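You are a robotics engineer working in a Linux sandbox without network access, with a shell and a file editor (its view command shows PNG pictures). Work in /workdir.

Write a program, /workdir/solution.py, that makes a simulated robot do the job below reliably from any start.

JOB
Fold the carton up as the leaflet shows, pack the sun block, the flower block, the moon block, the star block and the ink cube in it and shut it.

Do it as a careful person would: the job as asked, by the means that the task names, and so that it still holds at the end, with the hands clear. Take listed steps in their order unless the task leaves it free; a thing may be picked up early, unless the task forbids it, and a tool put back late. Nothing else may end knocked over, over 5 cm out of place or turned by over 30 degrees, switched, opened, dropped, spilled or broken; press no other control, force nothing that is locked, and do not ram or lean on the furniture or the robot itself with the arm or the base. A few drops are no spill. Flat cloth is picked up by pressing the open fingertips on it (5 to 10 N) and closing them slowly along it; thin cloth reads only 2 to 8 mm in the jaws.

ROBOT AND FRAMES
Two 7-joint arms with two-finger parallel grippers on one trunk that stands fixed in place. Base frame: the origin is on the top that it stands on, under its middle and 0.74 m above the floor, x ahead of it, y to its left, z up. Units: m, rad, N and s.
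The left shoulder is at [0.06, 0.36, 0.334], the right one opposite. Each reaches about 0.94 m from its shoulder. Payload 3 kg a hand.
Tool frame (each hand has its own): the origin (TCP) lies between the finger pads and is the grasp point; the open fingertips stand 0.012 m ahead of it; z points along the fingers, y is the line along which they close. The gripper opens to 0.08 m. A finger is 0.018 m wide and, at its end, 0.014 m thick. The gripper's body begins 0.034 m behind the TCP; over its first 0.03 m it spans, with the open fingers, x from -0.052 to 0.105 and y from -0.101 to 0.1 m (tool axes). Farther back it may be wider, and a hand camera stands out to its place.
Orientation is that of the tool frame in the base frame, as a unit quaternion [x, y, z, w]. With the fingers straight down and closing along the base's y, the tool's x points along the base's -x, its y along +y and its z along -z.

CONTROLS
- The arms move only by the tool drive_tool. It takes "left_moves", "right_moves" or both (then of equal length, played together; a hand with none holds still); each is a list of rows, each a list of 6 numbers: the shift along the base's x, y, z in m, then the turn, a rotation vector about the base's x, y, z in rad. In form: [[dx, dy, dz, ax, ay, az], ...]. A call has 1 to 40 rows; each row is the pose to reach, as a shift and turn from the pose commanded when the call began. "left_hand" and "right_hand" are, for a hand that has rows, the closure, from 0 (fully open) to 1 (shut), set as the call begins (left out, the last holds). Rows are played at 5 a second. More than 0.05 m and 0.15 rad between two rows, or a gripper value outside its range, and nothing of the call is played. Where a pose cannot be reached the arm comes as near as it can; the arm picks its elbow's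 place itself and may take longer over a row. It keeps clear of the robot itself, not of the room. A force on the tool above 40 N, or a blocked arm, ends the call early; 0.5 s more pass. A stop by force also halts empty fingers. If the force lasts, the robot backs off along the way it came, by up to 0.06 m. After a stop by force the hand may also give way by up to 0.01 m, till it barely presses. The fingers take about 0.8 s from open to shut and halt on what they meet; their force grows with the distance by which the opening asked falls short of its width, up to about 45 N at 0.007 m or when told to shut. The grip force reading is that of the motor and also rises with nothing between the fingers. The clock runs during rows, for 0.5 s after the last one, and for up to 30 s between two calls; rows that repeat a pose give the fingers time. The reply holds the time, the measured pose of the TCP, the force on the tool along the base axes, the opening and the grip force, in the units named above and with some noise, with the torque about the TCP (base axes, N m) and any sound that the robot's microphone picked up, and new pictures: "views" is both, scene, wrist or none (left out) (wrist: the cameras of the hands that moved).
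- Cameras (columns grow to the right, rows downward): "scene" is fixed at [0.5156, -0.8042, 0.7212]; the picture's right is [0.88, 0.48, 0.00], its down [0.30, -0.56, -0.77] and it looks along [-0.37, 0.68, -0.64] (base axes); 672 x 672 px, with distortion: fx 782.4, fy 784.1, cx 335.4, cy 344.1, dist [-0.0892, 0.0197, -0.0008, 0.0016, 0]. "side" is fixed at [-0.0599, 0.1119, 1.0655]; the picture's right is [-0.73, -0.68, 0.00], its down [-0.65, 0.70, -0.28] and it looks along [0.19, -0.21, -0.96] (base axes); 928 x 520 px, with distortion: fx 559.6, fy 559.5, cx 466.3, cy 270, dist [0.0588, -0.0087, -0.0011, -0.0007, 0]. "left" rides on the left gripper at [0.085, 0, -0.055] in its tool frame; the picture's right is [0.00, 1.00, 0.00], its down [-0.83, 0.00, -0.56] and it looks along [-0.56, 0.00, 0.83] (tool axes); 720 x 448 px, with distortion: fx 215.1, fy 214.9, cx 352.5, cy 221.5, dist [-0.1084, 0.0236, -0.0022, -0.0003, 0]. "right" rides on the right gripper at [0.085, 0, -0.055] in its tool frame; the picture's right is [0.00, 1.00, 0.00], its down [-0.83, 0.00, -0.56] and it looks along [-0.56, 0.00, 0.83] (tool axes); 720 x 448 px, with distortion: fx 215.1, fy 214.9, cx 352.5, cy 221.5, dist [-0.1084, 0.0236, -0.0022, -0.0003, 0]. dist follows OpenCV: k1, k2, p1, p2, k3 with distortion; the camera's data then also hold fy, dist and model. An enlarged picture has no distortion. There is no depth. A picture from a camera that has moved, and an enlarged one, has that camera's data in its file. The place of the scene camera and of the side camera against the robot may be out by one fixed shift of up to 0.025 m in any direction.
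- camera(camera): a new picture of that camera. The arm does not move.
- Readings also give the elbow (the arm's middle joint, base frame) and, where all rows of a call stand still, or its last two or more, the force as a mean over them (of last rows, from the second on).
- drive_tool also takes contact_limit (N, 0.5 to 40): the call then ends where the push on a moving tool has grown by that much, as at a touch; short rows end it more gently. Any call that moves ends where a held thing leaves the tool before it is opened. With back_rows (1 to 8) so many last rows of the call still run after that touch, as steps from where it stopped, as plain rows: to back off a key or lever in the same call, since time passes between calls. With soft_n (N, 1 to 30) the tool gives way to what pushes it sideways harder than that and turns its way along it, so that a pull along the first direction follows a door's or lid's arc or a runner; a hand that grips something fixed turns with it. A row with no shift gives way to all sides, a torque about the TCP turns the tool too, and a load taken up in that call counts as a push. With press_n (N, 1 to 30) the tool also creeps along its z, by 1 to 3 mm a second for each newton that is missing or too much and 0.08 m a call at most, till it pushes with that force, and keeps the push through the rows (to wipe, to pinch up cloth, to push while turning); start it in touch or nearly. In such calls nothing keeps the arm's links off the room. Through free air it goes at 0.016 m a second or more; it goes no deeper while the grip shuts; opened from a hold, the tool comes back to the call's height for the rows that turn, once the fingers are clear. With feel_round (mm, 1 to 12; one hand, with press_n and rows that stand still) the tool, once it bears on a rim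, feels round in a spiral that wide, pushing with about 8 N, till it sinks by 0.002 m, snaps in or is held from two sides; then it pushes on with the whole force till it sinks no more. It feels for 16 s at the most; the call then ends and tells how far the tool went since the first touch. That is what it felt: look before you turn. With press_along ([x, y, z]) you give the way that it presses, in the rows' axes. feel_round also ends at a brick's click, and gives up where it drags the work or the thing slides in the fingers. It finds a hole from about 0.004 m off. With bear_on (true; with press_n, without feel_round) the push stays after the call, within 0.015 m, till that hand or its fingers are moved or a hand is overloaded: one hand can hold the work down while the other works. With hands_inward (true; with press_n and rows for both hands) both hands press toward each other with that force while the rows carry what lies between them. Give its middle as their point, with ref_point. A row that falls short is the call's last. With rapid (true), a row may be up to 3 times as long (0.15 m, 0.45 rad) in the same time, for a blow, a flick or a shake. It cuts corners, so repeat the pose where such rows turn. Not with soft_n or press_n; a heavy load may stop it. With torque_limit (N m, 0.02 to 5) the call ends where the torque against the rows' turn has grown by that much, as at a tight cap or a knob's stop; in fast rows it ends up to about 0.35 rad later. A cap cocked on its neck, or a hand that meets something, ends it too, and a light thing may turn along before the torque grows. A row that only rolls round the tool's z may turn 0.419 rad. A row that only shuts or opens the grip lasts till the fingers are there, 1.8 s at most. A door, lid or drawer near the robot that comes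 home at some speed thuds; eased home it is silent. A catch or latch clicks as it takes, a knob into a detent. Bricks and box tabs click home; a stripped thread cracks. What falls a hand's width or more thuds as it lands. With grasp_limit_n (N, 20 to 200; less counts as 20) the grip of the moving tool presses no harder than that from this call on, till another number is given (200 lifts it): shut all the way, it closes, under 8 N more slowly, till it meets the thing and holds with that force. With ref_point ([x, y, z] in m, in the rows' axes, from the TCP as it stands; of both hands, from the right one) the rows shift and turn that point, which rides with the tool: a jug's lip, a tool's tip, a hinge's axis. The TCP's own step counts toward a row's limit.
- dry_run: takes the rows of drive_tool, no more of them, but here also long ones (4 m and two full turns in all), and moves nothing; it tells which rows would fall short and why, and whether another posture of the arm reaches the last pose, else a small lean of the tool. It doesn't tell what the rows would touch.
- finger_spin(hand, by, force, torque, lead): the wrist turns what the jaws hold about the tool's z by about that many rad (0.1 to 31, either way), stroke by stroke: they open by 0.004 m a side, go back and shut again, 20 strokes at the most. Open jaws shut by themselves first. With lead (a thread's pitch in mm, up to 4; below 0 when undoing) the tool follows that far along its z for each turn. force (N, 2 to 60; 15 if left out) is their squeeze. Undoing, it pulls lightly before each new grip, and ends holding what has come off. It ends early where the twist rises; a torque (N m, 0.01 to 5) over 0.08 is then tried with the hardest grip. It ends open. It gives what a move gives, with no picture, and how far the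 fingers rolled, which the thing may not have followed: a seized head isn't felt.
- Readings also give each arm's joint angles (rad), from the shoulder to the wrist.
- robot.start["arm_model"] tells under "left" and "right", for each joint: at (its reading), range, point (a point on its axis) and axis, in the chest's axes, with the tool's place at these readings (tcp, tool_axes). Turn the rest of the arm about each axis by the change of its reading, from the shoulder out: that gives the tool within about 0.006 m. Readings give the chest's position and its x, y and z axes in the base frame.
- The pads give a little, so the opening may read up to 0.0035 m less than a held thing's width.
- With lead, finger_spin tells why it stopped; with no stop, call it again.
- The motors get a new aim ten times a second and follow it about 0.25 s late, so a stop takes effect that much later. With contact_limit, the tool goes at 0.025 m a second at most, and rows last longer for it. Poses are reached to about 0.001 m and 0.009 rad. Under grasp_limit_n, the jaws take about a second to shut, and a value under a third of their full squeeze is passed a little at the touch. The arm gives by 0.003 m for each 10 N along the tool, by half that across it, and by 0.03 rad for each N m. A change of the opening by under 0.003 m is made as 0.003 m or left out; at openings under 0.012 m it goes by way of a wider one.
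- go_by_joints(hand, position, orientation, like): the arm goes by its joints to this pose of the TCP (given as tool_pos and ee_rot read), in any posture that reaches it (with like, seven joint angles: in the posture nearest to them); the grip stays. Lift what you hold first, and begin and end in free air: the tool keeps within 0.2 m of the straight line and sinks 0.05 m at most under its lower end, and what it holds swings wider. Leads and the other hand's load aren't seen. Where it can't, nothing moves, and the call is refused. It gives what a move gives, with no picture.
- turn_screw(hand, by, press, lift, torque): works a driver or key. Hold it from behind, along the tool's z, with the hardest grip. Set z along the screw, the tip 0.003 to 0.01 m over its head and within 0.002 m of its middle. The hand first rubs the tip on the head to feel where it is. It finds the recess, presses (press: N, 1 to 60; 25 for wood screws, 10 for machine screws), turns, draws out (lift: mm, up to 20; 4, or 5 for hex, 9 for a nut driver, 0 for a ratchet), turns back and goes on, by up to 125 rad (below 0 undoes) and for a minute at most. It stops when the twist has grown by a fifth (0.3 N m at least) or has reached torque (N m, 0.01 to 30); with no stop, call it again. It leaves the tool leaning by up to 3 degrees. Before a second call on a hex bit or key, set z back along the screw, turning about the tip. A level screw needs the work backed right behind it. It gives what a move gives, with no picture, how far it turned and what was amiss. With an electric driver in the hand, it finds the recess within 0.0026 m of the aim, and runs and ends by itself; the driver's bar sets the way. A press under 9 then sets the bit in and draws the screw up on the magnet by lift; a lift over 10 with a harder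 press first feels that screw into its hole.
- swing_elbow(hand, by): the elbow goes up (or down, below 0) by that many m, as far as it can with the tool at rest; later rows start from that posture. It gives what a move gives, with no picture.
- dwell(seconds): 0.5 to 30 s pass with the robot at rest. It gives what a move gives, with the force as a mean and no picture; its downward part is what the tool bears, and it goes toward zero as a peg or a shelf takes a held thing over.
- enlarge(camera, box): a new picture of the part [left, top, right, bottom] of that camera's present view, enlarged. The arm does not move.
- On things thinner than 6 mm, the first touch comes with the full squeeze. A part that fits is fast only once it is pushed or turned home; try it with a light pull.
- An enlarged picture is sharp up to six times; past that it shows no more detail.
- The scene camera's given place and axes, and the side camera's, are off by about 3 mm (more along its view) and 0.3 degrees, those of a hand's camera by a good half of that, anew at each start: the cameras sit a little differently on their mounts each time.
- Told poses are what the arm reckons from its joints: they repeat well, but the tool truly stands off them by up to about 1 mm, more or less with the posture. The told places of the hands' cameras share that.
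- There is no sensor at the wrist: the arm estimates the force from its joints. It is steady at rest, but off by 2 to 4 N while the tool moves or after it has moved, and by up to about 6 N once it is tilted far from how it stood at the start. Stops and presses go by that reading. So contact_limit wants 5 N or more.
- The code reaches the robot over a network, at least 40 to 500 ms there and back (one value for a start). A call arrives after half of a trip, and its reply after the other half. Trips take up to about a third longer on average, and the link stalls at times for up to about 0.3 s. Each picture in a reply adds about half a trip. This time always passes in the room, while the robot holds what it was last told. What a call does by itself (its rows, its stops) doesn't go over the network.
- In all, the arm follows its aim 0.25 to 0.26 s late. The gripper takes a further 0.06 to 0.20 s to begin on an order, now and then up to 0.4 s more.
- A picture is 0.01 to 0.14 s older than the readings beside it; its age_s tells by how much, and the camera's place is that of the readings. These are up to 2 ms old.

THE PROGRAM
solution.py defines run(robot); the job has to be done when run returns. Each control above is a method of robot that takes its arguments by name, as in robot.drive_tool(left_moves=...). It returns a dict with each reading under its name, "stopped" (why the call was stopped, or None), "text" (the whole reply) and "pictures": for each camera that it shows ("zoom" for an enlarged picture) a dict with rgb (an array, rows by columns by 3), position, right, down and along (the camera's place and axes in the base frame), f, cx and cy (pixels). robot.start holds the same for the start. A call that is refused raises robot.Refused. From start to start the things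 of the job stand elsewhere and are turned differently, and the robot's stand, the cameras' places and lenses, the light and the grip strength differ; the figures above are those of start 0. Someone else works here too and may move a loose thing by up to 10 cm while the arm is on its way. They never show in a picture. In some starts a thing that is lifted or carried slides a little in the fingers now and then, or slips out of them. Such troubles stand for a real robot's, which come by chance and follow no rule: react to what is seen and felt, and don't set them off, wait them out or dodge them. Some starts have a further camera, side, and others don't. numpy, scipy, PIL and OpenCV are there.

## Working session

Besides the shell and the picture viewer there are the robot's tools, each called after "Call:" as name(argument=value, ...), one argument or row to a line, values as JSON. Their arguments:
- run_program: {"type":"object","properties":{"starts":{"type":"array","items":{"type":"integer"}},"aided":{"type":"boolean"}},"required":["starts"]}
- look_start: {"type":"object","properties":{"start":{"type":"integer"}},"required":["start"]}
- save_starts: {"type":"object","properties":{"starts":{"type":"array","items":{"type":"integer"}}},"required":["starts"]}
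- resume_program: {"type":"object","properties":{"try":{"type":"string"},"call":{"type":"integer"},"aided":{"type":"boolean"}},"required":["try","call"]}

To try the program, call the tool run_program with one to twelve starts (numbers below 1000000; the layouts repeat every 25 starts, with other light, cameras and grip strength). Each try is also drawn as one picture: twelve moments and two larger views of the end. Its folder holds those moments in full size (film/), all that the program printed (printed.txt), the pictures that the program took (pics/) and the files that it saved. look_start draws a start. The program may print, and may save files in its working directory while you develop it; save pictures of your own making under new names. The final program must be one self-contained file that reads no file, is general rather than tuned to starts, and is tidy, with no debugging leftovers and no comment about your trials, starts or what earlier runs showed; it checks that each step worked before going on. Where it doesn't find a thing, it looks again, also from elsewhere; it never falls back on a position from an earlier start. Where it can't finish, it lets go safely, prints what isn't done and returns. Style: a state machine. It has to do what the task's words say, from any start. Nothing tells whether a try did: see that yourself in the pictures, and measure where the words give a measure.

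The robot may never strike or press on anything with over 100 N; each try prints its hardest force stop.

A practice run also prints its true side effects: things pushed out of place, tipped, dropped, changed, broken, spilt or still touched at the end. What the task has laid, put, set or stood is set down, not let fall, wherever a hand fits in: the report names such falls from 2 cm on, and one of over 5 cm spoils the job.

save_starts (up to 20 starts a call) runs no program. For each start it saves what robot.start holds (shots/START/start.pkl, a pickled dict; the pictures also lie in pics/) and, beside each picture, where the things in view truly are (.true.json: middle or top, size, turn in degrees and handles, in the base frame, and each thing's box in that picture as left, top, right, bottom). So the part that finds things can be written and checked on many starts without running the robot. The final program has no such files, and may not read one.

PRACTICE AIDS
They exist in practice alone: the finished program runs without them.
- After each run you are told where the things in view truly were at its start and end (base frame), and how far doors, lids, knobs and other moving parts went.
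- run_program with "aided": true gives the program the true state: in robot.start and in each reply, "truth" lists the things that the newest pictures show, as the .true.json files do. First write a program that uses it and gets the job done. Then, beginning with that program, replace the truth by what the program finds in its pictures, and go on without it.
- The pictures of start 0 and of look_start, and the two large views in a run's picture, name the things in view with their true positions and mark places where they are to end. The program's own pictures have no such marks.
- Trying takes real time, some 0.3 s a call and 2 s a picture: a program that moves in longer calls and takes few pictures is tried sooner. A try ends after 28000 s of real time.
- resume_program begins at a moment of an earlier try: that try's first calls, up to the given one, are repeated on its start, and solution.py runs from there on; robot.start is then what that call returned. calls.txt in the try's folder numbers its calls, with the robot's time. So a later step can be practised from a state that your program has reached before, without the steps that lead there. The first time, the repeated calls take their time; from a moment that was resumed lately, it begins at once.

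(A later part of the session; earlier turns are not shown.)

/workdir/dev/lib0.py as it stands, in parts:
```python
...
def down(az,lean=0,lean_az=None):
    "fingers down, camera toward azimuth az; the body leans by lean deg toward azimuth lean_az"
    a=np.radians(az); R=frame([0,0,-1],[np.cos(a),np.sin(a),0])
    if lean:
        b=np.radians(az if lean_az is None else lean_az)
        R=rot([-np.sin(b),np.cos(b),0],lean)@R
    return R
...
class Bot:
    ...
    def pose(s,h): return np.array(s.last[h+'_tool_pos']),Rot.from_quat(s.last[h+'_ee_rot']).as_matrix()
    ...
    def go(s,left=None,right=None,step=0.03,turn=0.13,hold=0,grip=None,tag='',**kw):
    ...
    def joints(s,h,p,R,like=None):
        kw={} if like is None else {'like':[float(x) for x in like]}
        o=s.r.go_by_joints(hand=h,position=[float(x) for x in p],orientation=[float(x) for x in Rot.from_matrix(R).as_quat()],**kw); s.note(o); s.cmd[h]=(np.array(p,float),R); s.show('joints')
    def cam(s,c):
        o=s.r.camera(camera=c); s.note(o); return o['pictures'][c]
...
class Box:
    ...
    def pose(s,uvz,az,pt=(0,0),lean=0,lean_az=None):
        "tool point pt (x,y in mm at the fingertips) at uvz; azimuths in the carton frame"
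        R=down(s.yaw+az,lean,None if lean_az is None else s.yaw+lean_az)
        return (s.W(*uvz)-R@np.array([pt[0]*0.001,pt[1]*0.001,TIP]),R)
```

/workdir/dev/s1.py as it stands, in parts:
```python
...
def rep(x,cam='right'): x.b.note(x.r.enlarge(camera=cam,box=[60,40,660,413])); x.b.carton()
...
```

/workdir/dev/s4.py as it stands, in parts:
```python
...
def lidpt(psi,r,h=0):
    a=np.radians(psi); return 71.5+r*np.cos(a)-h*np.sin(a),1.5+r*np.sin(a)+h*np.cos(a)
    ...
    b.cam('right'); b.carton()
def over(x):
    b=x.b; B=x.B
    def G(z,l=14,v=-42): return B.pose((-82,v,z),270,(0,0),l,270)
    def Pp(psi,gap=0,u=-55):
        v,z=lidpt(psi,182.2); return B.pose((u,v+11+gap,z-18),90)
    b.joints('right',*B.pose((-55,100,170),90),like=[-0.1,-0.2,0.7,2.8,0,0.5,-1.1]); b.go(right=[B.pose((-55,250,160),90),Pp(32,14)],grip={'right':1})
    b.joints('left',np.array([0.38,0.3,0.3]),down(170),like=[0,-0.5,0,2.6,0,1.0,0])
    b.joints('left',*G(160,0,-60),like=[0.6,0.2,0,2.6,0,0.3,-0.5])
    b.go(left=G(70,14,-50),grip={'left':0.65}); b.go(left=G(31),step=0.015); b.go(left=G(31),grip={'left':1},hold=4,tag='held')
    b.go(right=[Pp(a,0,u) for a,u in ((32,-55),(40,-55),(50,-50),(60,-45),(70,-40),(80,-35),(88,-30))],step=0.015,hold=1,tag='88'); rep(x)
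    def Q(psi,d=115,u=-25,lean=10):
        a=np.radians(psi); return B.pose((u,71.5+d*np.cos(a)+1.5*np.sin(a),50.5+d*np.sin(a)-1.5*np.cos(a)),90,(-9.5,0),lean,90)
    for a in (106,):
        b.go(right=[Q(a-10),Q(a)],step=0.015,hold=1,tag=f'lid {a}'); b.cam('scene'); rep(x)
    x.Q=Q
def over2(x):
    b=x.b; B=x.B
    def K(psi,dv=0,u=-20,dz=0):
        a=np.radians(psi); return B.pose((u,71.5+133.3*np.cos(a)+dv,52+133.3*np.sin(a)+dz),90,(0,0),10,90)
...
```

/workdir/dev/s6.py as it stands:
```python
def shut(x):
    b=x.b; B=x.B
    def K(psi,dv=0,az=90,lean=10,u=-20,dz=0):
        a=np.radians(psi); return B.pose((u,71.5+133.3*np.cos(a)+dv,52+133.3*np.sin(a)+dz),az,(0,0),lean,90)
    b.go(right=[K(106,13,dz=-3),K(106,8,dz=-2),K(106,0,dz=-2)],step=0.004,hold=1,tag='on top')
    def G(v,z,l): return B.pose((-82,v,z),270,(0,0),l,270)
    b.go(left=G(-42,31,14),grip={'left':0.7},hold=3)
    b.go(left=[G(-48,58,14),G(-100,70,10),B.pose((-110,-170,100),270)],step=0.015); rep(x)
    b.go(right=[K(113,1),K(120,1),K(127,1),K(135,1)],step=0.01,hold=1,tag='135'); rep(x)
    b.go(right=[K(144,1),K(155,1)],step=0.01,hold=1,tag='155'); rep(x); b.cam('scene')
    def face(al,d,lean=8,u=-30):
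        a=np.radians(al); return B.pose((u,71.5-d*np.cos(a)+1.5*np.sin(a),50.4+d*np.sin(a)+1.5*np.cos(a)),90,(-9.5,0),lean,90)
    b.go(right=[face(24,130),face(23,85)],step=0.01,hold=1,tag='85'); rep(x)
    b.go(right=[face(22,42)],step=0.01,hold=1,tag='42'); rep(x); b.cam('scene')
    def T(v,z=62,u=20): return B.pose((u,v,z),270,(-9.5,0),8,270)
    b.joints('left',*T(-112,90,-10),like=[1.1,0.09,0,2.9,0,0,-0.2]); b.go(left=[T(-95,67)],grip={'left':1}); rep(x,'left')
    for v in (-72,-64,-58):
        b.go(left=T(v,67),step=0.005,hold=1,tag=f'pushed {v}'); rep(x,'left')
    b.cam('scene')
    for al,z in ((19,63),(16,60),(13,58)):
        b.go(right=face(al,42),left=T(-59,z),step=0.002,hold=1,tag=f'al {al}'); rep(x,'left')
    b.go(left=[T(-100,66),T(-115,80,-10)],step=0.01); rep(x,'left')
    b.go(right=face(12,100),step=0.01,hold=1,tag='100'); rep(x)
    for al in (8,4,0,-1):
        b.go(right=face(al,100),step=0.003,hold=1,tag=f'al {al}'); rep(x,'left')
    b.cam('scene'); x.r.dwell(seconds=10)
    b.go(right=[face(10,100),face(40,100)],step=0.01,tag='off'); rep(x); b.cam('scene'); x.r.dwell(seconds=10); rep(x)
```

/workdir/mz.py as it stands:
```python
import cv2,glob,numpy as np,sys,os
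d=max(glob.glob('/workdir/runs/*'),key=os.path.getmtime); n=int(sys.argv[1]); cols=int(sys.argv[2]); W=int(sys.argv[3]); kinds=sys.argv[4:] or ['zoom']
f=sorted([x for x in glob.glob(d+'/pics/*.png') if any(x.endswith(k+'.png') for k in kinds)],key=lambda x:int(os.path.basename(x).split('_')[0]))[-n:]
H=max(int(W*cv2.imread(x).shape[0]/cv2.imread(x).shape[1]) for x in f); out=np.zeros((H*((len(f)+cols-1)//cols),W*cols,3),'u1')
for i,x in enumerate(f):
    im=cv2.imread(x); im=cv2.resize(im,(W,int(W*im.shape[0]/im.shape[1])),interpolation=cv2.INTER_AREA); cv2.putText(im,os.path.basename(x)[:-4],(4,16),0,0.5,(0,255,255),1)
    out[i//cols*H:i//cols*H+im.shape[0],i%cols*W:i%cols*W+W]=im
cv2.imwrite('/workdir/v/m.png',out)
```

View /workdir/v/m.png

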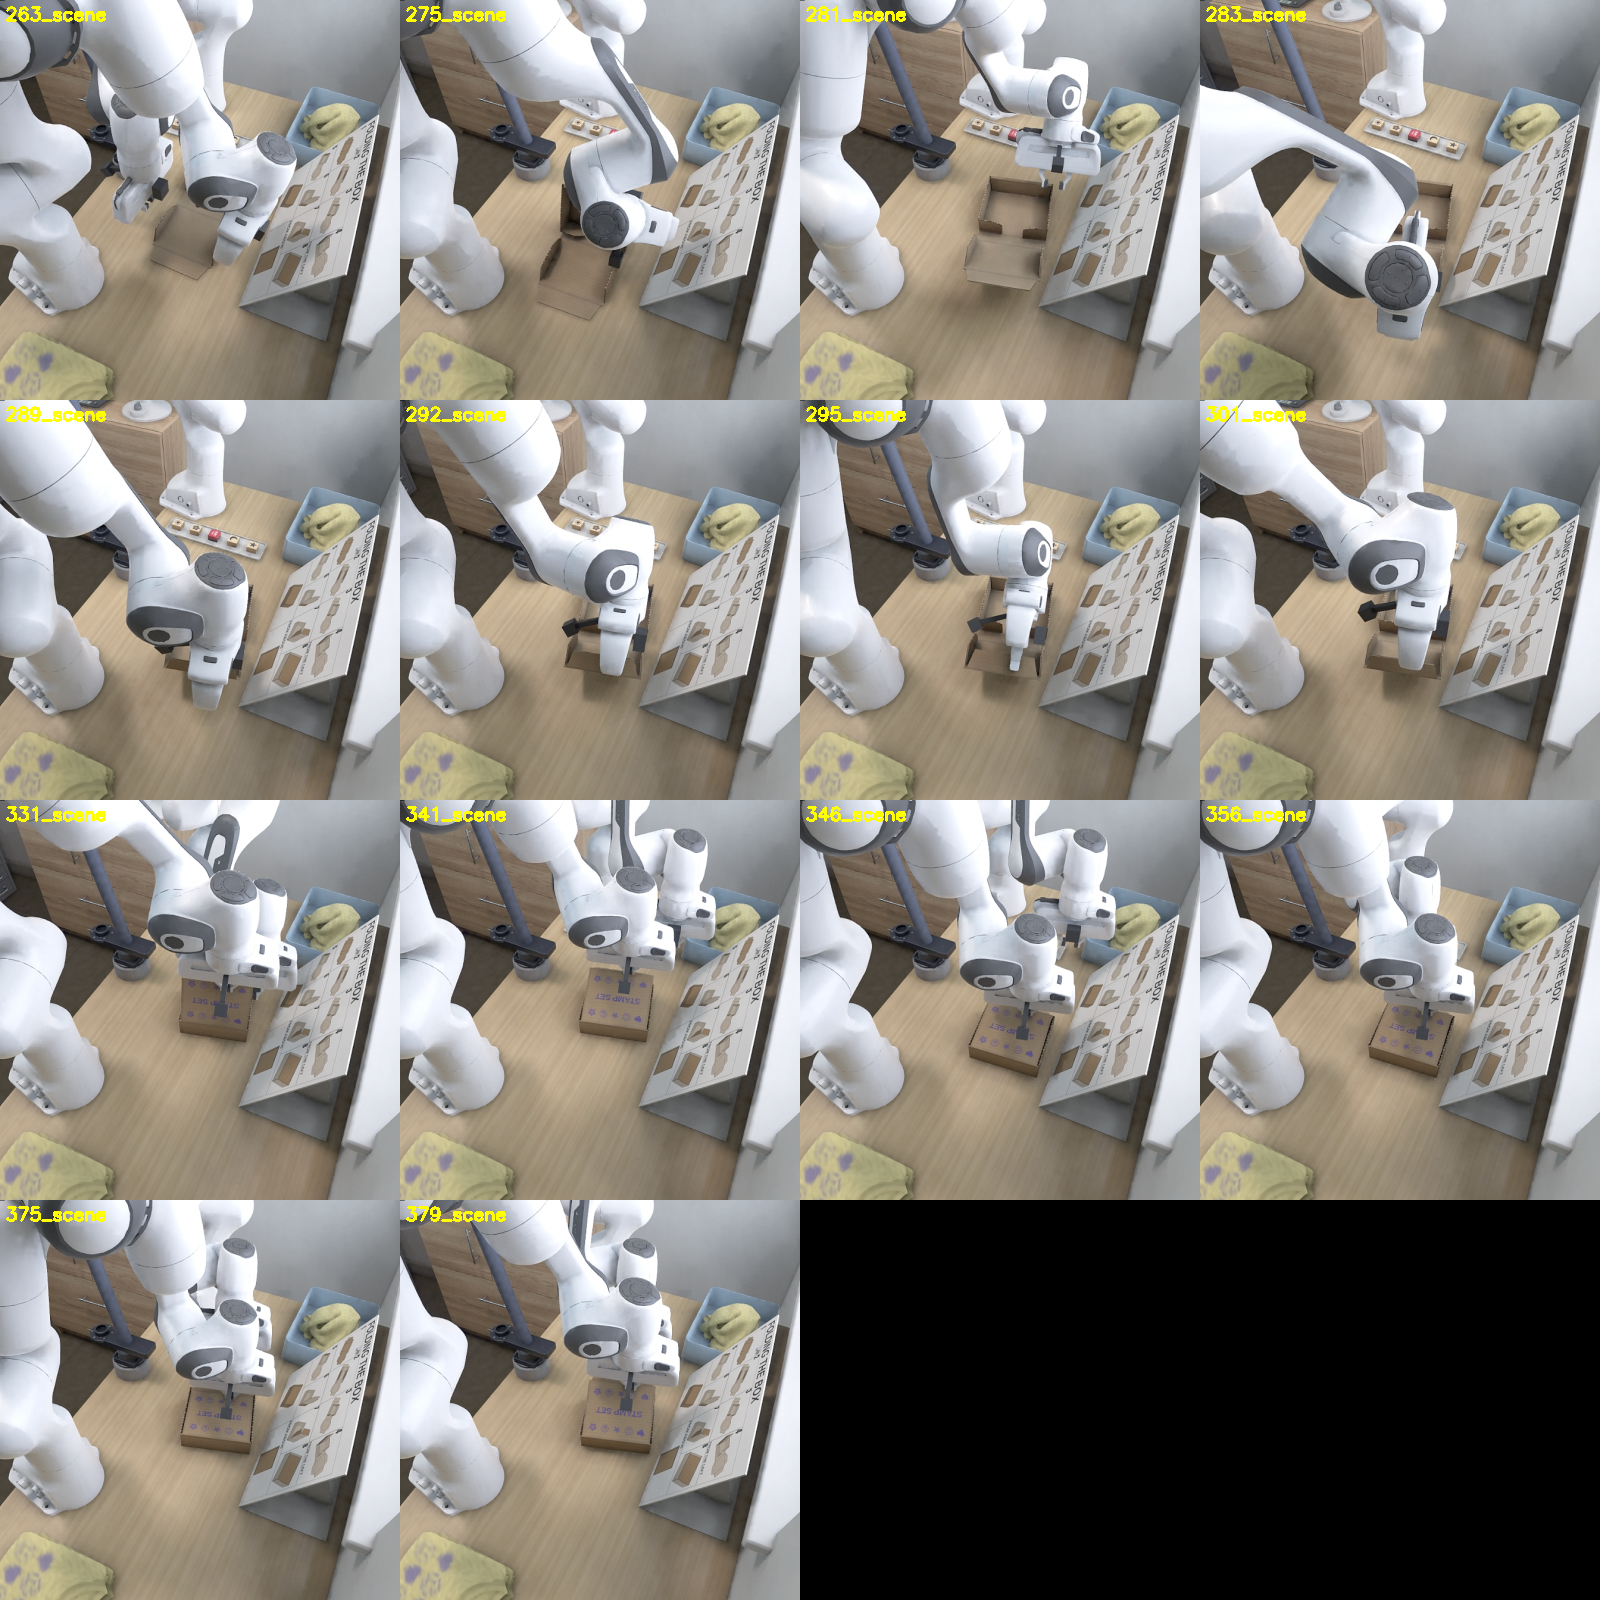

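```bash
cd /workdir; cat > lw <<'E'
#!/bin/bash
/workdir/lg $1 | sed "s/'[lr]\(s\|fe\|be\)': [0-9.]*,\? \?//g; s/'\(wt\|iw\|fw\)': [0-9.]*,\? \?//g" | grep -v '^\[joints\]'
E
python3 - <<'E'
s=open('/workdir/dev/s6.py').read()
a=s.index("    b.go(right=[K(113,1)"); c=s.index("    def T(v")
s=s[:a]+"""    b.go(right=[K(113,1),K(120,1),K(130,1)],step=0.01,hold=1,tag='130'); rep(x)
    def face(al,d,lean=10,u=-25):
        a=np.radians(al); return B.pose((u,71.5-d*np.cos(a)+1.5*np.sin(a),50.4+d*np.sin(a)+1.5*np.cos(a)),90,(-9.5,0),lean,90)
    b.go(right=[face(50,128),face(50,85)],step=0.01,hold=1,tag='85'); rep(x)
    b.go(right=[face(49,42)],step=0.01,hold=1,tag='42'); rep(x); b.cam('scene')
    b.go(right=[face(a,42) for a in (42,35,28,22)],step=0.005,hold=1,tag='al 22'); rep(x); b.cam('scene')
"""+s[c:]
a=s.index("    b.go(right=face(12,100)")
s=s[:a]+"""    for al in (8,4,0,-3):
        b.go(right=face(al,42),step=0.003,hold=1,tag=f'al {al}'); rep(x,'left')
    b.cam('scene'); x.r.dwell(seconds=10)
    b.go(right=[face(10,42),B.pose((-25,60,150),90)],step=0.01,tag='off'); rep(x); b.cam('scene'); x.r.dwell(seconds=10); rep(x)
"""
open('/workdir/dev/s6.py','w').write(s)
E
grep -n -B1 -A3 '^\[135\]' runs/052*/log.txt | cut -c1-100; ./fk e22 052 283
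```

```text
512-   carton [0.282, -0.047, 0.002] -165.0 0 {'lbe': 90.0, 'bw': 90.5, 'rlw': 91.5, 'fw': 89.4, 'wt
513:[135] #284 t=556.7 
514-   r p=294 -21 160 e=0.0 0.0 0.3 F=-1 -0 3 op=0
515-   carton [0.281, -0.045, 0.002] -165.0 0 {'ls': 89.5, 'rfe': 89.6, 'rlw': 91.5, 'fw': 89.4, 'wt
516-[155] #286 t=558.9 
301  l=[243,17,79] q=[1.3,0.1,-0.1,2.8,0.6,0.1,-0.7] | arms 17L6R5@1/3
304  l=[243,18,75] q=[1.3,0.2,-0.1,2.8,0.6,0.1,-0.7] r=[315,-81,78] q=[0.4,0.1,0.5,2.8,0.6,0.1,-1.5] | arms 17L6R5@0/4
306  l=[243,18,72] q=[1.3,0.2,-0.1,2.8,0.6,0.0,-0.7] r=[315,-80,76] q=[0.4,0.1,0.5,2.8,0.6,0.1,-1.5] | arms 17L6R5@1/3
308  l=[243,18,70] q=[1.3,0.2,-0.1,2.8,0.6,0.0,-0.7] r=[315,-79,74] q=[0.4,0.2,0.5,2.8,0.6,0.1,-1.5] | arms 17L6R5@1/3

end
```

Call:
resume_program(
  try="052_start20",
  call=283,
  aided=true,
)

```text
start 20: the program ran to its end; ended at 611 s after 43 calls; force stops 0; side effects: order tray was pushed out of place; gift box flap is still touched; picture: runs/053_start20/film.png
truly, at the start (base frame, m): carton middle [0.244, -0.093, 0.002], turned -165.0 degrees; sun block middle [0.041, 0.163, 0.014], turned -95.0 degrees; carton inside top [0.245, -0.095, 0.003], turned -165.0 degrees; flower block middle [0.102, 0.158, 0.014], turned -95.0 degrees; moon block middle [0.223, 0.149, 0.014], turned -95.0 degrees; star block middle [0.284, 0.144, 0.014], turned -95.0 degrees; ink cube middle [0.162, 0.153, 0.014], turned -95.0 degrees; box folding leaflet middle [0.515, -0.046, 0.133], turned -88.0 degrees; yellow t-shirt middle [0.481, 0.35, 0.036], its own corners (two of the hem, then the upper outer ends) [[0.402, 0.345, 0.005], [0.474, 0.353, 0.005], [0.53, 0.251, 0.005], [0.426, 0.426, 0.005]], the middle of its top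 edge [0.565, 0.327, 0.009], 20% lying open; blue basket middle [0.478, 0.34, 0.04], turned -90.0 degrees; carton left side middle [0.347, -0.066, 0.002], turned to -0.0 degrees (shut 90.0, open 0.0); carton left front ear middle [0.322, 0.028, 0.002], turned to -0.0 degrees (shut 90.0, open 0.0); carton left back ear middle [0.371, -0.159, 0.002], turned to 0.0 degrees (shut 90.0, open 0.0); order tray middle [0.162, 0.153, 0.005], turned -5.0 degrees
truly, at the end (base frame, m): carton middle [0.308, -0.14, 0.002], turned -169.0 degrees; sun block middle [0.038, 0.21, 0.014], turned -89.0 degrees; carton inside top [0.308, -0.141, 0.003], turned -169.0 degrees; flower block middle [0.099, 0.211, 0.014], turned -89.0 degrees; moon block middle [0.336, -0.139, 0.013], turned -79.0 degrees; star block middle [0.282, 0.213, 0.014], turned -89.0 degrees; ink cube middle [0.28, -0.148, 0.013], turned -79.0 degrees; carton lid flap middle [0.3, -0.099, 0.144], turned to 4.3 degrees (shut 90.0, open 0.0); carton lid middle [0.313, -0.166, 0.091], turned to 60.5 degrees (shut 90.0, open 0.0); carton left lid wing middle [0.385, -0.138, 0.079], turned to 94.2 degrees (shut 90.0, open 0.0); carton wall top middle [0.295, -0.073, 0.051], turned to 90.6 degrees (shut 90.0, open 0.0); carton right lid wing middle [0.236, -0.167, 0.079], turned to 91.4 degrees (shut 90.0, open 0.0); carton inner wall middle [0.295, -0.076, 0.026], turned to 88.6 degrees (shut 90.0, open 0.0); carton front wall middle [0.294, -0.069, 0.026], turned to 89.4 degrees (shut 90.0, open 0.0); carton left front ear middle [0.346, -0.062, 0.026], turned to 89.6 degrees (shut 90.0, open 0.0); carton left side middle [0.388, -0.124, 0.026], turned to 89.5 degrees (shut 90.0, open 0.0)
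truly, parts that move: carton left side turns from 90 (shut) to 0 (open) degrees: -0 at the start, -0 to 89.9 on the way, 89.5 at the end; carton left front ear turns from 90 (shut) to 0 (open) degrees: -0 at the start, -0 to 89.6 on the way, 89.6 at the end; carton left back ear turns from 90 (shut) to 0 (open) degrees: 0 at the start, 0 to 90 on the way, 90 at the end; carton left lid wing turns from 90 (shut) to 0 (open) degrees: 94.7 at the start, 94.2 to 94.7 on the way, 94.2 at the end; carton right lid wing turns from 90 (shut) to 0 (open) degrees: 91.6 at the start, 91.4 to 91.6 on the way, 91.4 at the end; carton lid turns from 90 (shut) to 0 (open) degrees: 0 at the start, -0.6 to 89.5 on the way, 60.5 at the end; carton lid flap turns from 90 (shut) to 0 (open) degrees: 0.1 at the start, -17.8 to 116.3 on the way, 4.3 at the end; carton right back ear turns from 90 (shut) to 0 (open) degrees: 89 at the start, 88.9 to 89 on the way, 88.9 at the end
```

```bash
cd /workdir; ./lw 120 | cut -c1-170; python3 mz.py 24 6 260 zoom
```

```text
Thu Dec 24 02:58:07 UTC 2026
/workdir/runs/053_start20

=== live from here
 carton [0.282, -0.047, 0.002] -165.0 0 {'bw': 90.5, 'rlw': 91.5, 'l': 16.1, 'llw': 94.5, 'lf': 68.5}
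[130] #284 t=557.7 r p=296 -29 168 e=-0.1 0.4 0.8 F=0 1 4 op=0
 carton [0.281, -0.043, 0.002] -165.0 0 {'rlw': 91.5, 'l': 39.7, 'llw': 94.5, 'lf': 68.5}
[85] #286 t=560.1 r p=312 -67 128 e=0.2 -0.2 -0.1 F=-0 0 2 op=0
 carton [0.303, -0.114, 0.002] -168.0 0 {'rlw': 91.5, 'l': 61.1, 'llw': 94.5, 'lf': 68.5}
[42] #288 t=562.2 r p=319 -94 95 e=0.1 -0.3 0.6 F=0 -0 2 op=0
 carton [0.309, -0.149, 0.002] -171.0 0 {'rlw': 91.4, 'l': 76.1, 'llw': 94.5, 'lf': 68.5}
[al 22] #291 t=565.0 r p=316 -82 80 e=0.1 -0.0 0.8 F=1 -0 2 op=0
 carton [0.308, -0.142, 0.002] -169.0 0 {'rlw': 91.4, 'l': 83.2, 'llw': 94.5, 'lf': 51.6}
 carton [0.308, -0.142, 0.002] -169.0 0 {'rlw': 91.4, 'l': 83.5, 'llw': 94.5, 'lf': 50.1}
[pushed -72] #297 t=570.5 l p=239 30 78 e=-0.1 -0.1 -0.3 F=-0 0 0 op=0
 carton [0.308, -0.142, 0.002] -169.0 0 {'rlw': 91.4, 'l': 83.5, 'llw': 94.5, 'lf': 50.1}
[pushed -64] #299 t=571.9 l p=241 23 78 e=0.1 0.2 -0.6 F=-0 -2 -0 op=0
 carton [0.308, -0.142, 0.002] -169.0 0 {'rlw': 91.4, 'l': 83.5, 'llw': 94.5, 'lf': 50.1}
[pushed -58] #301 t=573.4 l p=243 17 78 e=0.1 0.4 -0.6 F=-0 -1 -2 op=0
 carton [0.308, -0.142, 0.002] -169.0 0 {'rlw': 91.4, 'l': 83.5, 'llw': 94.5, 'lf': 50.1}
[al 19] #304 t=575.2 l p=242 18 74 e=-0.0 0.2 -0.4 F=-0 -2 -1 op=0 r p=316 -81 77 e=-0.0 0.1 0.5 F=1 -1 3 op=0
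 carton [0.308, -0.141, 0.002] -169.0 0 {'rlw': 91.4, 'l': 84.2, 'llw': 94.5, 'lf': 45.7}
[al 16] #306 t=576.7 l p=242 18 72 e=-0.0 0.2 0.0 F=-1 -2 -1 op=0 r p=315 -80 75 e=-0.1 -0.1 0.5 F=-0 0 4 op=0
 carton [0.308, -0.141, 0.002] -169.0 0 {'rlw': 91.4, 'l': 85.1, 'llw': 94.5, 'lf': 39.9}
[al 13] #308 t=578.1 l p=242 18 70 e=-0.3 0.1 -0.2 F=0 -2 -0 op=0 r p=315 -80 74 e=-0.3 -0.2 1.2 F=-0 -1 6 op=0
 carton [0.308, -0.141, 0.002] -169.0 0 {'rlw': 91.4, 'l': 85.8, 'llw': 94.5, 'lf': 33.4}
 carton [0.308, -0.141, 0.002] -169.0 0 {'rlw': 91.4, 'l': 85.9, 'llw': 94.5, 'lf': 32.2}
[al 8] #312 t=582.2 r p=315 -80 71 e=-0.1 -0.7 2.1 F=1 -3 8 op=0
 carton [0.308, -0.14, 0.002] -169.0 0 {'rlw': 91.4, 'l': 87.1, 'llw': 94.5, 'lf': 17.2}
[al 4] #314 t=583.4 r p=315 -79 70 e=-0.1 -0.6 3.4 F=0 -4 12 op=0
 carton [0.308, -0.14, 0.002] -169.0 0 {'rlw': 91.4, 'l': 87.7, 'llw': 94.5, 'lf': 7.2}
[al 0] #316 t=584.7 r p=315 -79 68 e=0.2 -1.1 5.2 F=-1 -4 16 op=0
 carton [0.308, -0.14, 0.002] -169.0 0 {'rlw': 91.4, 'l': 88.2, 'llw': 94.5, 'lf': -5.5}
[al -3] #318 t=585.9 r p=315 -79 67 e=0.1 -1.1 6.4 F=-3 -5 21 op=0
 carton [0.308, -0.14, 0.002] -169.0 0 {'rlw': 91.4, 'l': 88.9, 'llw': 94.5, 'lf': -16.9}
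[off] #322 t=599.8 r p=320 -97 163 e=0.1 -0.3 0.1 F=-1 -1 1 op=0
 carton [0.308, -0.14, 0.002] -169.0 0 {'rlw': 91.4, 'l': 60.5, 'llw': 94.5, 'lf': 3.6}
 carton [0.308, -0.14, 0.002] -169.0 0 {'rlw': 91.4, 'l': 60.5, 'llw': 94.2, 'lf': 4.3}
```

View /workdir/v/m.png

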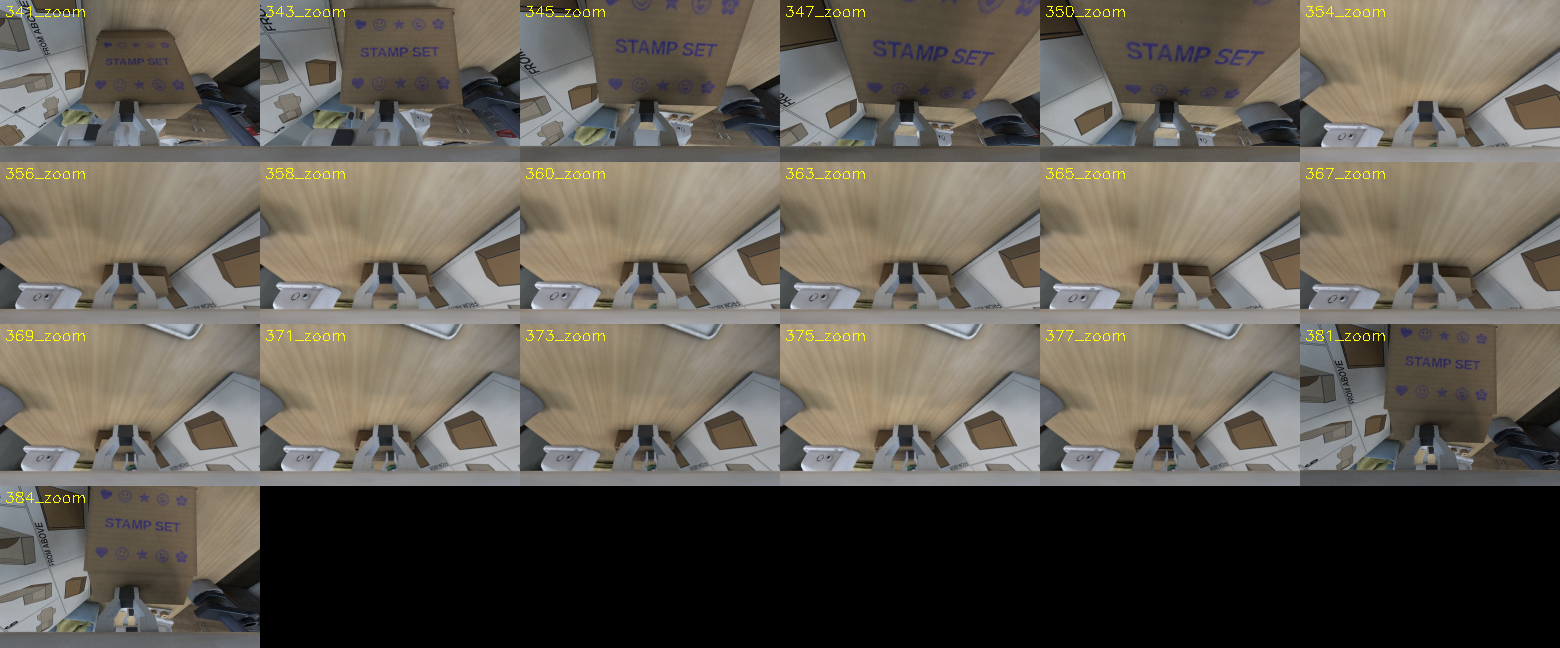

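```bash
cd /workdir; python3 - <<'E'
s=open('/workdir/dev/s4.py').read()
a=s.index("    def Q(psi,d=115"); 
s=s[:a]
open('/workdir/dev/s4.py','w').write(s)
s=open('/workdir/dev/s6.py').read()
a=s.index("    def K(psi"); c=s.index("    def T(v")
s=s[:a]+"""    def face(al,d,lean=10,u=-25):
        a=np.radians(al); return B.pose((u,71.5-d*np.cos(a)+1.5*np.sin(a),50.4+d*np.sin(a)+1.5*np.cos(a)),90,(-9.5,0),lean,90)
    b.go(right=[face(86,115,12),face(78,105,15),face(74,88,15)],step=0.01,hold=1,tag='106'); rep(x); b.cam('scene')
    def G(v,z,l): return B.pose((-82,v,z),270,(0,0),l,270)
    b.go(left=G(-42,31,14),grip={'left':0.7},hold=3)
    b.go(left=[G(-48,58,14),G(-100,70,10),B.pose((-110,-170,100),270)],step=0.015); rep(x)
    b.go(right=[face(67,84,15),face(60,78,15)],step=0.01,hold=1,tag='60'); rep(x)
    b.go(right=[face(54,60,14),face(48,42,12)],step=0.01,hold=1,tag='48'); rep(x); b.cam('scene')
    b.go(right=[face(a,42) for a in (42,35,28,22)],step=0.005,hold=1,tag='al 22'); rep(x); b.cam('scene')
"""+s[c:]
s=s.replace("B.pose((-25,60,150),90)","B.pose((-25,90,120),90),B.pose((-25,120,200),90)")
open('/workdir/dev/s6.py','w').write(s)
E
./fk e22 052 276
```

```text
296  l=[241,22,79] q=[1.3,0.1,-0.1,2.8,0.6,0.1,-0.7] | arms 17L6R5@1/3
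298  l=[243,17,79] q=[1.3,0.1,-0.1,2.8,0.6,0.1,-0.7] | arms 12L6R5@1/3
301  l=[243,18,75] q=[1.3,0.2,-0.1,2.8,0.6,0.1,-0.7] r=[316,-81,77] q=[0.5,0.1,0.4,2.8,0.7,0.2,-1.6] | arms 12L6R5@0/4
303  l=[243,18,72] q=[1.3,0.2,-0.1,2.8,0.6,0.0,-0.7] r=[315,-80,75] q=[0.5,0.1,0.4,2.8,0.7,0.1,-1.6] | arms 11L6R5@1/3
305  l=[243,18,70] q=[1.3,0.2,-0.1,2.8,0.6,0.0,-0.7] r=[315,-80,73] q=[0.5,0.2,0.4,2.8,0.7,0.1,-1.6] | arms 11L6R5@1/3
307  l=[257,80,92] q=[1.2,0.0,-0.1,2.9,0.6,0.1,-0.8] | arms 18L6R5@0/9

end
```

```bash
cd /workdir; sed -i "s/def T(v,z=62,u=20): return B.pose((u,v,z),270,(-9.5,0),8,270)/def T(v,z=62,u=32): return B.pose((u,v,z),270,(-9.5,0),8,270)/; s/def face(al,d,lean=10,u=-25)/def face(al,d,lean=10,u=-30)/" dev/s6.py; ./fk e22 052 276
```

```text
294  l=[228,27,79] q=[1.3,0.1,-0.1,2.8,0.6,0.0,-0.7] | arms 21L6R5@4/6
296  l=[230,19,79] q=[1.3,0.1,-0.1,2.8,0.5,0.1,-0.6] | arms 14L6R5@1/3
298  l=[231,14,79] q=[1.3,0.1,-0.1,2.8,0.5,0.1,-0.6] | arms 8L6R5@1/3
301  l=[231,15,75] q=[1.3,0.2,-0.1,2.8,0.6,0.0,-0.6] r=[320,-80,77] q=[0.5,0.1,0.4,2.8,0.6,0.2,-1.6] | arms 8L6R5@0/4
303  l=[231,15,72] q=[1.3,0.2,-0.1,2.8,0.6,0.0,-0.7] r=[320,-79,75] q=[0.5,0.2,0.4,2.8,0.6,0.1,-1.6] | arms 8L6R5@1/3
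305  l=[231,15,70] q=[1.3,0.2,-0.0,2.8,0.6,0.0,-0.7] r=[320,-78,73] q=[0.5,0.2,0.4,2.8,0.6,0.1,-1.6] | arms 7L6R5@1/3
307  l=[257,80,92] q=[1.2,0.0,-0.1,2.9,0.5,0.1,-0.8] | arms 14L6R5@0/10

end
```

```bash
cd /workdir; for c in "10 12 -30" "-25 9 20" "-30 9 10"; do set -- $c; sed -i -E "s/def T\(v,z=62,u=-?[0-9]+\): return B.pose\(\(u,v,z\),270,\(-9.5,0\),[0-9]+,270\)/def T(v,z=62,u=$1): return B.pose((u,v,z),270,(-9.5,0),$2,270)/; s/def face\(al,d,lean=10,u=-?[0-9]+\)/def face(al,d,lean=10,u=$3)/" dev/s6.py; echo $c; ./fk e22 052 276 | cut -d'|' -f2 | tr '\n' ' '; done; sed -i -E "s/def T\(v,z=62,u=-?[0-9]+\): return B.pose\(\(u,v,z\),270,\(-9.5,0\),[0-9]+,270\)/def T(v,z=62,u=10): return B.pose((u,v,z),270,(-9.5,0),12,270)/; s/def face\(al,d,lean=10,u=-?[0-9]+\)/def face(al,d,lean=10,u=-30)/" dev/s6.py;  ./mk e22 052 276
```

```text
10 12 -30
 arms 1L5R5@1/2  arms 0L5R5@4/6  arms -0L5R5@1/3  arms -1L5R5@1/3  arms -7L5R5@2/4  arms -12L5R5@1/3  arms -15L5R5@1/3  arms -13L5R5@0/8  arms 20L5R5@1/3  arms 19L5R5@0/2  arms 19L5R5@0/2  arms 20L5R5@0/2  arms 20L5R5@0/18  end -25 9 20
 r lim 16J4@5/11  arms 3L5R5@1/2  arms -9L5R5@4/6  arms -13L5R5@1/3  arms -17L5R5@1/3  arms -21L5R5@2/4  arms -25L5R5@1/3  arms -28L5R5@1/3  arms -23L5R5@0/8  end -30 9 10
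 arms 3L5R5@1/2  arms -8L5R5@4/6  arms -13L5R5@1/3  arms -17L5R5@1/3  arms -21L5R5@2/4  arms -25L5R5@1/3  arms -28L5R5@1/3  arms -22L5R5@0/8  end ok ('/workdir/runs/052_start20/tape.pkl',276)
```

```bash
cd /workdir; for c in "20 0 -30" "10 3 -35" "15 4 -40"; do set -- $c; sed -i -E "s/def T\(v,z=62,u=-?[0-9]+\): return B.pose\(\(u,v,z\),270,\(-9.5,0\),[0-9]+,270\)/def T(v,z=62,u=$1): return B.pose((u,v,z),270,(-9.5,0),$2,270)/; s/def face\(al,d,lean=10,u=-?[0-9]+\)/def face(al,d,lean=10,u=$3)/" dev/s6.py; echo $c; ./fk e22 052 276 | cut -d'|' -f2 | tr '\n' ' '; done
```

```text
20 0 -30
 arms 17L6R5@1/2  arms -5L6R5@4/6  arms -12L6R5@1/3  arms -17L6R5@1/3  arms -17L6R5@0/4  arms -18L6R5@1/3  arms -19L6R5@1/3  arms -12L6R5@0/9  end 10 3 -35
 arms 10L6R5@4/6  arms 2L6R5@1/3  arms -3L6R5@1/3  arms -3L6R5@0/4  arms -4L6R5@1/3  arms -4L6R5@1/3  arms 3L6R5@0/8  end 15 4 -40
 arms 11L6R5@4/6  arms 3L6R5@1/3  arms -2L6R5@1/3  arms -2L6R5@0/4  arms -3L6R5@1/3  arms -3L6R5@1/3  arms 4L6R5@0/9  end 
```

```bash
cd /workdir; grep -n -A1 '^\[joints\] #26' runs/052*/log.txt | cut -c1-100; sed -i -E "s/def T\(v,z=62,u=-?[0-9]+\): return B.pose\(\(u,v,z\),270,\(-9.5,0\),[0-9]+,270\)/def T(v,z=62,u=20): return B.pose((u,v,z),270,(-9.5,0),8,270)/; s/def face\(al,d,lean=10,u=-?[0-9]+\)/def face(al,d,lean=10,u=-30)/" dev/s6.py; sed -i 's/like=\[-0.1,-0.2,0.7,2.8,0,0.5,-1.1\]/like=[-0.5,-0.2,1.1,2.8,0,0.5,-1.1]/' dev/s4.py; ./fk e22 052 267
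```

```text
483:[joints] #268 t=527.2 
484-   l p=20 680 360 e=0.1 0.3 0.0 F=-1 -1 -0 op=16
269  r=[398,-273,93] q=[-0.5,0.0,0.7,2.9,-0.0,0.3,-1.6] | r leaf 12@8/9
275  r=[332,-123,179] q=[-0.1,-0.4,0.9,2.8,0.5,0.7,-1.5] | r leaf 15@0/18

end
```

Call:
resume_program(
  try="052_start20",
  call=267,
  aided=true,
)

```text
start 20: the program ran to its end; ended at 607 s after 56 calls; force stops 0; side effects: order tray was pushed out of place; picture: runs/054_start20/film.png
truly, at the start (base frame, m): carton middle [0.244, -0.093, 0.002], turned -165.0 degrees; sun block middle [0.041, 0.163, 0.014], turned -95.0 degrees; carton inside top [0.245, -0.095, 0.003], turned -165.0 degrees; flower block middle [0.102, 0.158, 0.014], turned -95.0 degrees; moon block middle [0.223, 0.149, 0.014], turned -95.0 degrees; star block middle [0.284, 0.144, 0.014], turned -95.0 degrees; ink cube middle [0.162, 0.153, 0.014], turned -95.0 degrees; box folding leaflet middle [0.515, -0.046, 0.133], turned -88.0 degrees; yellow t-shirt middle [0.481, 0.35, 0.036], its own corners (two of the hem, then the upper outer ends) [[0.402, 0.345, 0.005], [0.474, 0.353, 0.005], [0.53, 0.251, 0.005], [0.426, 0.426, 0.005]], the middle of its top edge [0.565, 0.327, 0.009], 20% lying open; blue basket middle [0.478, 0.34, 0.04], turned -90.0 degrees; carton left side middle [0.347, -0.066, 0.002], turned to -0.0 degrees (shut 90.0, open 0.0); carton left front ear middle [0.322, 0.028, 0.002], turned to -0.0 degrees (shut 90.0, open 0.0); carton left back ear middle [0.371, -0.159, 0.002], turned to 0.0 degrees (shut 90.0, open 0.0); order tray middle [0.162, 0.153, 0.005], turned -5.0 degrees
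truly, at the end (base frame, m): carton middle [0.224, 0.15, 0.002], turned -164.0 degrees; sun block middle [0.035, 0.219, 0.014], turned -76.0 degrees; flower block middle [0.094, 0.234, 0.014], turned -76.0 degrees; moon block middle [0.254, 0.149, 0.013], turned -74.0 degrees; star block middle [0.272, 0.278, 0.014], turned -76.0 degrees; ink cube middle [0.2, 0.13, 0.013], turned -75.0 degrees; carton left back ear middle [0.296, 0.096, 0.026], turned to 83.5 degrees (shut 90.0, open 0.0); carton back wall middle [0.25, 0.06, 0.013], turned to 27.2 degrees (shut 90.0, open 0.0); carton right back ear middle [0.19, 0.07, 0.027], turned to 89.6 degrees (shut 90.0, open 0.0); carton lid middle [0.272, -0.018, 0.055], turned to 0.2 degrees (shut 90.0, open 0.0); carton left lid wing middle [0.343, 0.008, 0.072], turned to 94.4 degrees (shut 90.0, open 0.0); carton left side middle [0.303, 0.172, 0.026], turned to 89.6 degrees (shut 90.0, open 0.0); carton right lid wing middle [0.196, -0.033, 0.073], turned to 91.4 degrees (shut 90.0, open 0.0); carton right side middle [0.145, 0.128, 0.026], turned to 88.9 degrees (shut 90.0, open 0.0); carton lid flap middle [0.287, -0.072, 0.105], turned to 68.6 degrees (shut 90.0, open 0.0); carton wall top middle [0.206, 0.216, 0.051], turned to 84.0 degrees (shut 90.0, open 0.0)
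truly, parts that move: carton left side turns from 90 (shut) to 0 (open) degrees: -0 at the start, -0 to 89.9 on the way, 89.6 at the end; carton left front ear turns from 90 (shut) to 0 (open) degrees: -0 at the start, -0 to 89.6 on the way, 89.6 at the end; carton left back ear turns from 90 (shut) to 0 (open) degrees: 0 at the start, 0 to 90 on the way, 83.5 at the end; carton left lid wing turns from 90 (shut) to 0 (open) degrees: 94.7 at the start, 94.4 to 94.7 on the way, 94.4 at the end; carton right lid wing turns from 90 (shut) to 0 (open) degrees: 91.6 at the start, 91.4 to 91.6 on the way, 91.4 at the end; carton lid turns from 90 (shut) to 0 (open) degrees: 0 at the start, -0.6 to 15.8 on the way, 0.2 at the end; carton lid flap turns from 90 (shut) to 0 (open) degrees: 0.1 at the start, 0.1 to 116.3 on the way, 68.6 at the end; carton right back ear turns from 90 (shut) to 0 (open) degrees: 89 at the start, 88.9 to 89.6 on the way, 89.6 at the end
```

```bash
cd /workdir; ./lw 120 | cut -c1-170 | head -16; python3 mz.py 24 6 260 zoom scene
```

```text
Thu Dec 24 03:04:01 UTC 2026
/workdir/runs/054_start20

=== live from here
 carton [0.281, -0.047, 0.002] -165.0 0 {'bw': 32.4, }
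[held] #274 t=541.5 l p=347 20 44 e=-0.1 -0.4 -0.1 F=-0 -2 -1 op=3
[88] #275 t=545.7 r p=332 -123 179 e=-0.5 -0.2 -0.1 F=1 -2 0 op=0
 carton [0.281, -0.047, 0.002] -165.0 0 {'rlw': 91.5, 'l': 7.5, 'llw': 94.6, 'lf': 68.6}
[106] #277 t=548.0 r p=324 -96 146 e=-0.3 0.0 0.2 F=-0 -2 0 op=0
 carton [0.281, -0.047, 0.002] -165.0 0 {'rlw': 91.5, 'l': 15.8, 'llw': 94.5, 'lf': 68.5}
 carton [0.258, 0.025, 0.002] -163.0 0 {'bw': 67.3, 'rlw': 91.4, 'l': 5.4, 'llw': 94.5, 'lf': 68.6}
[60] #283 t=555.1 r p=321 -82 129 e=0.2 0.4 0.4 F=0 -0 2 op=0
 carton [0.246, 0.064, 0.002] -163.0 0 {'bw': 58.0, 'rlw': 91.4, 'l': 5.5, 'llw': 94.5, 'lf': 83.4}
[48] #285 t=557.1 r p=323 -92 94 e=-0.3 0.2 0.7 F=-1 -0 -0 op=0
 carton [0.234, 0.102, 0.002] -163.0 0 {'bw': 40.3, 'rlw': 91.4, 'l': 3.6, 'llw': 94.5, 'lf': 103.5}
[al 22] #288 t=559.5 r p=321 -80 79 e=0.3 0.3 0.1 F=1 -1 1 op=0
```

View /workdir/v/m.png

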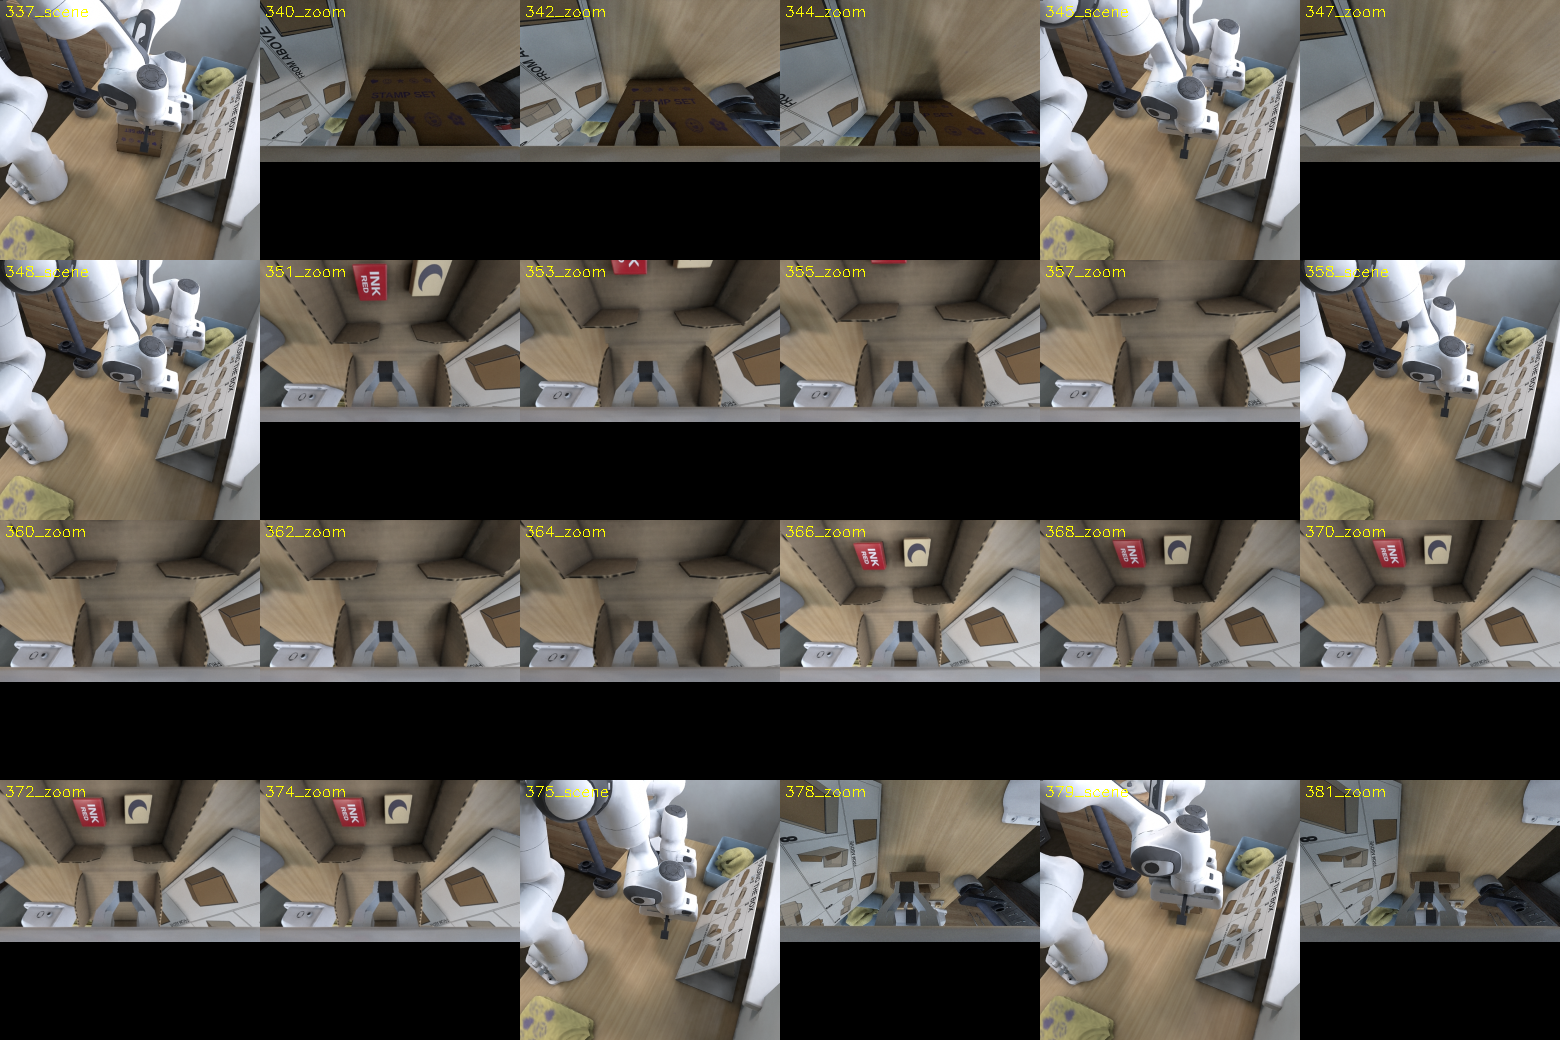

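```bash
cd /workdir; python3 - <<'E'
s=open('/workdir/dev/s4.py').read()
s=s[:s.index("def over(x)")]
open('/workdir/dev/s4.py','w').write(s)
E
cat > dev/s6.py <<'E'
def over(x): pass
def shut(x):
    b=x.b; B=x.B
    def Pp(psi,gap=0,u=-55):
        v,z=lidpt(psi,182.2); return B.pose((u,v+11+gap,z-18),90)
    def face(al,d,lean=10,u=-20):
        a=np.radians(al); return B.pose((u,71.5-d*np.cos(a)+1.5*np.sin(a),50.4+d*np.sin(a)+1.5*np.cos(a)),90,(-9.5,0),lean,90)
    def H(v,z,u=-105): return B.pose((u,v,z),270,(0,0),8,270)
    b.joints('right',*B.pose((-45,100,170),90),like=[-0.5,-0.2,1.1,2.8,0,0.5,-1.1]); b.go(right=[B.pose((-45,250,160),90),Pp(32,14,-40)],grip={'right':0.45})
    b.joints('left',np.array([0.38,0.3,0.3]),down(170),like=[0,-0.5,0,2.6,0,1.0,0])
    b.joints('left',*H(-69,160),like=[0.6,0.2,0,2.6,0,0.3,-0.5])
    b.go(left=H(-69,60),grip={'left':0.25}); b.go(left=H(-69,49),step=0.004,hold=1,tag='held')
    b.go(right=[Pp(a,0,u) for a,u in ((32,-40),(40,-40),(50,-40),(60,-40),(70,-35),(80,-30),(88,-30))],step=0.015,hold=1,tag='88'); rep(x)
    b.go(right=[face(86,115,12,-30),face(78,105,15,-30),face(74,88,15,-30)],step=0.01,hold=1,tag='106'); rep(x); b.cam('scene')
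    b.go(right=[face(67,84,15,-30),face(60,78,15,-25)],step=0.01,hold=1,tag='60'); rep(x)
    b.go(right=[face(55,60,14),face(53,40,12)],step=0.01,hold=1,tag='53'); rep(x); b.cam('scene')
    b.go(left=[H(-70,58),H(-115,67)],step=0.01,hold=1,tag='free'); rep(x)
    b.go(right=[face(a,40) for a in (47,42,35,28,22)],step=0.005,hold=1,tag='al 22'); rep(x); b.cam('scene')
    def T(v,z=62,u=15): return B.pose((u,v,z),270,(-9.5,0),8,270)
    b.joints('left',*T(-108,70,-20),like=[1.1,0.09,0,2.9,0,0,-0.2]); b.go(left=[T(-95,67)],grip={'left':0.2}); rep(x,'left')
    for v in (-72,-64,-58):
        b.go(left=T(v,67),step=0.005,hold=1,tag=f'pushed {v}'); rep(x,'left')
    b.cam('scene')
    for al,z in ((19,63),(16,60),(13,58)):
        b.go(right=face(al,40),left=T(-59,z),step=0.002,hold=1,tag=f'al {al}'); rep(x,'left')
    b.go(left=[T(-100,66),T(-115,80,-10)],step=0.01); rep(x,'left')
    for al in (8,4,0,-3):
        b.go(right=face(al,40),step=0.003,hold=1,tag=f'al {al}'); rep(x,'left')
    b.cam('scene'); x.r.dwell(seconds=10)
    b.go(right=[face(10,40),B.pose((-25,90,120),90),B.pose((-25,120,200),90)],step=0.01,tag='off'); rep(x); b.cam('scene'); x.r.dwell(seconds=10); rep(x)
E
./fk e22 052 267
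```

```text
end
```

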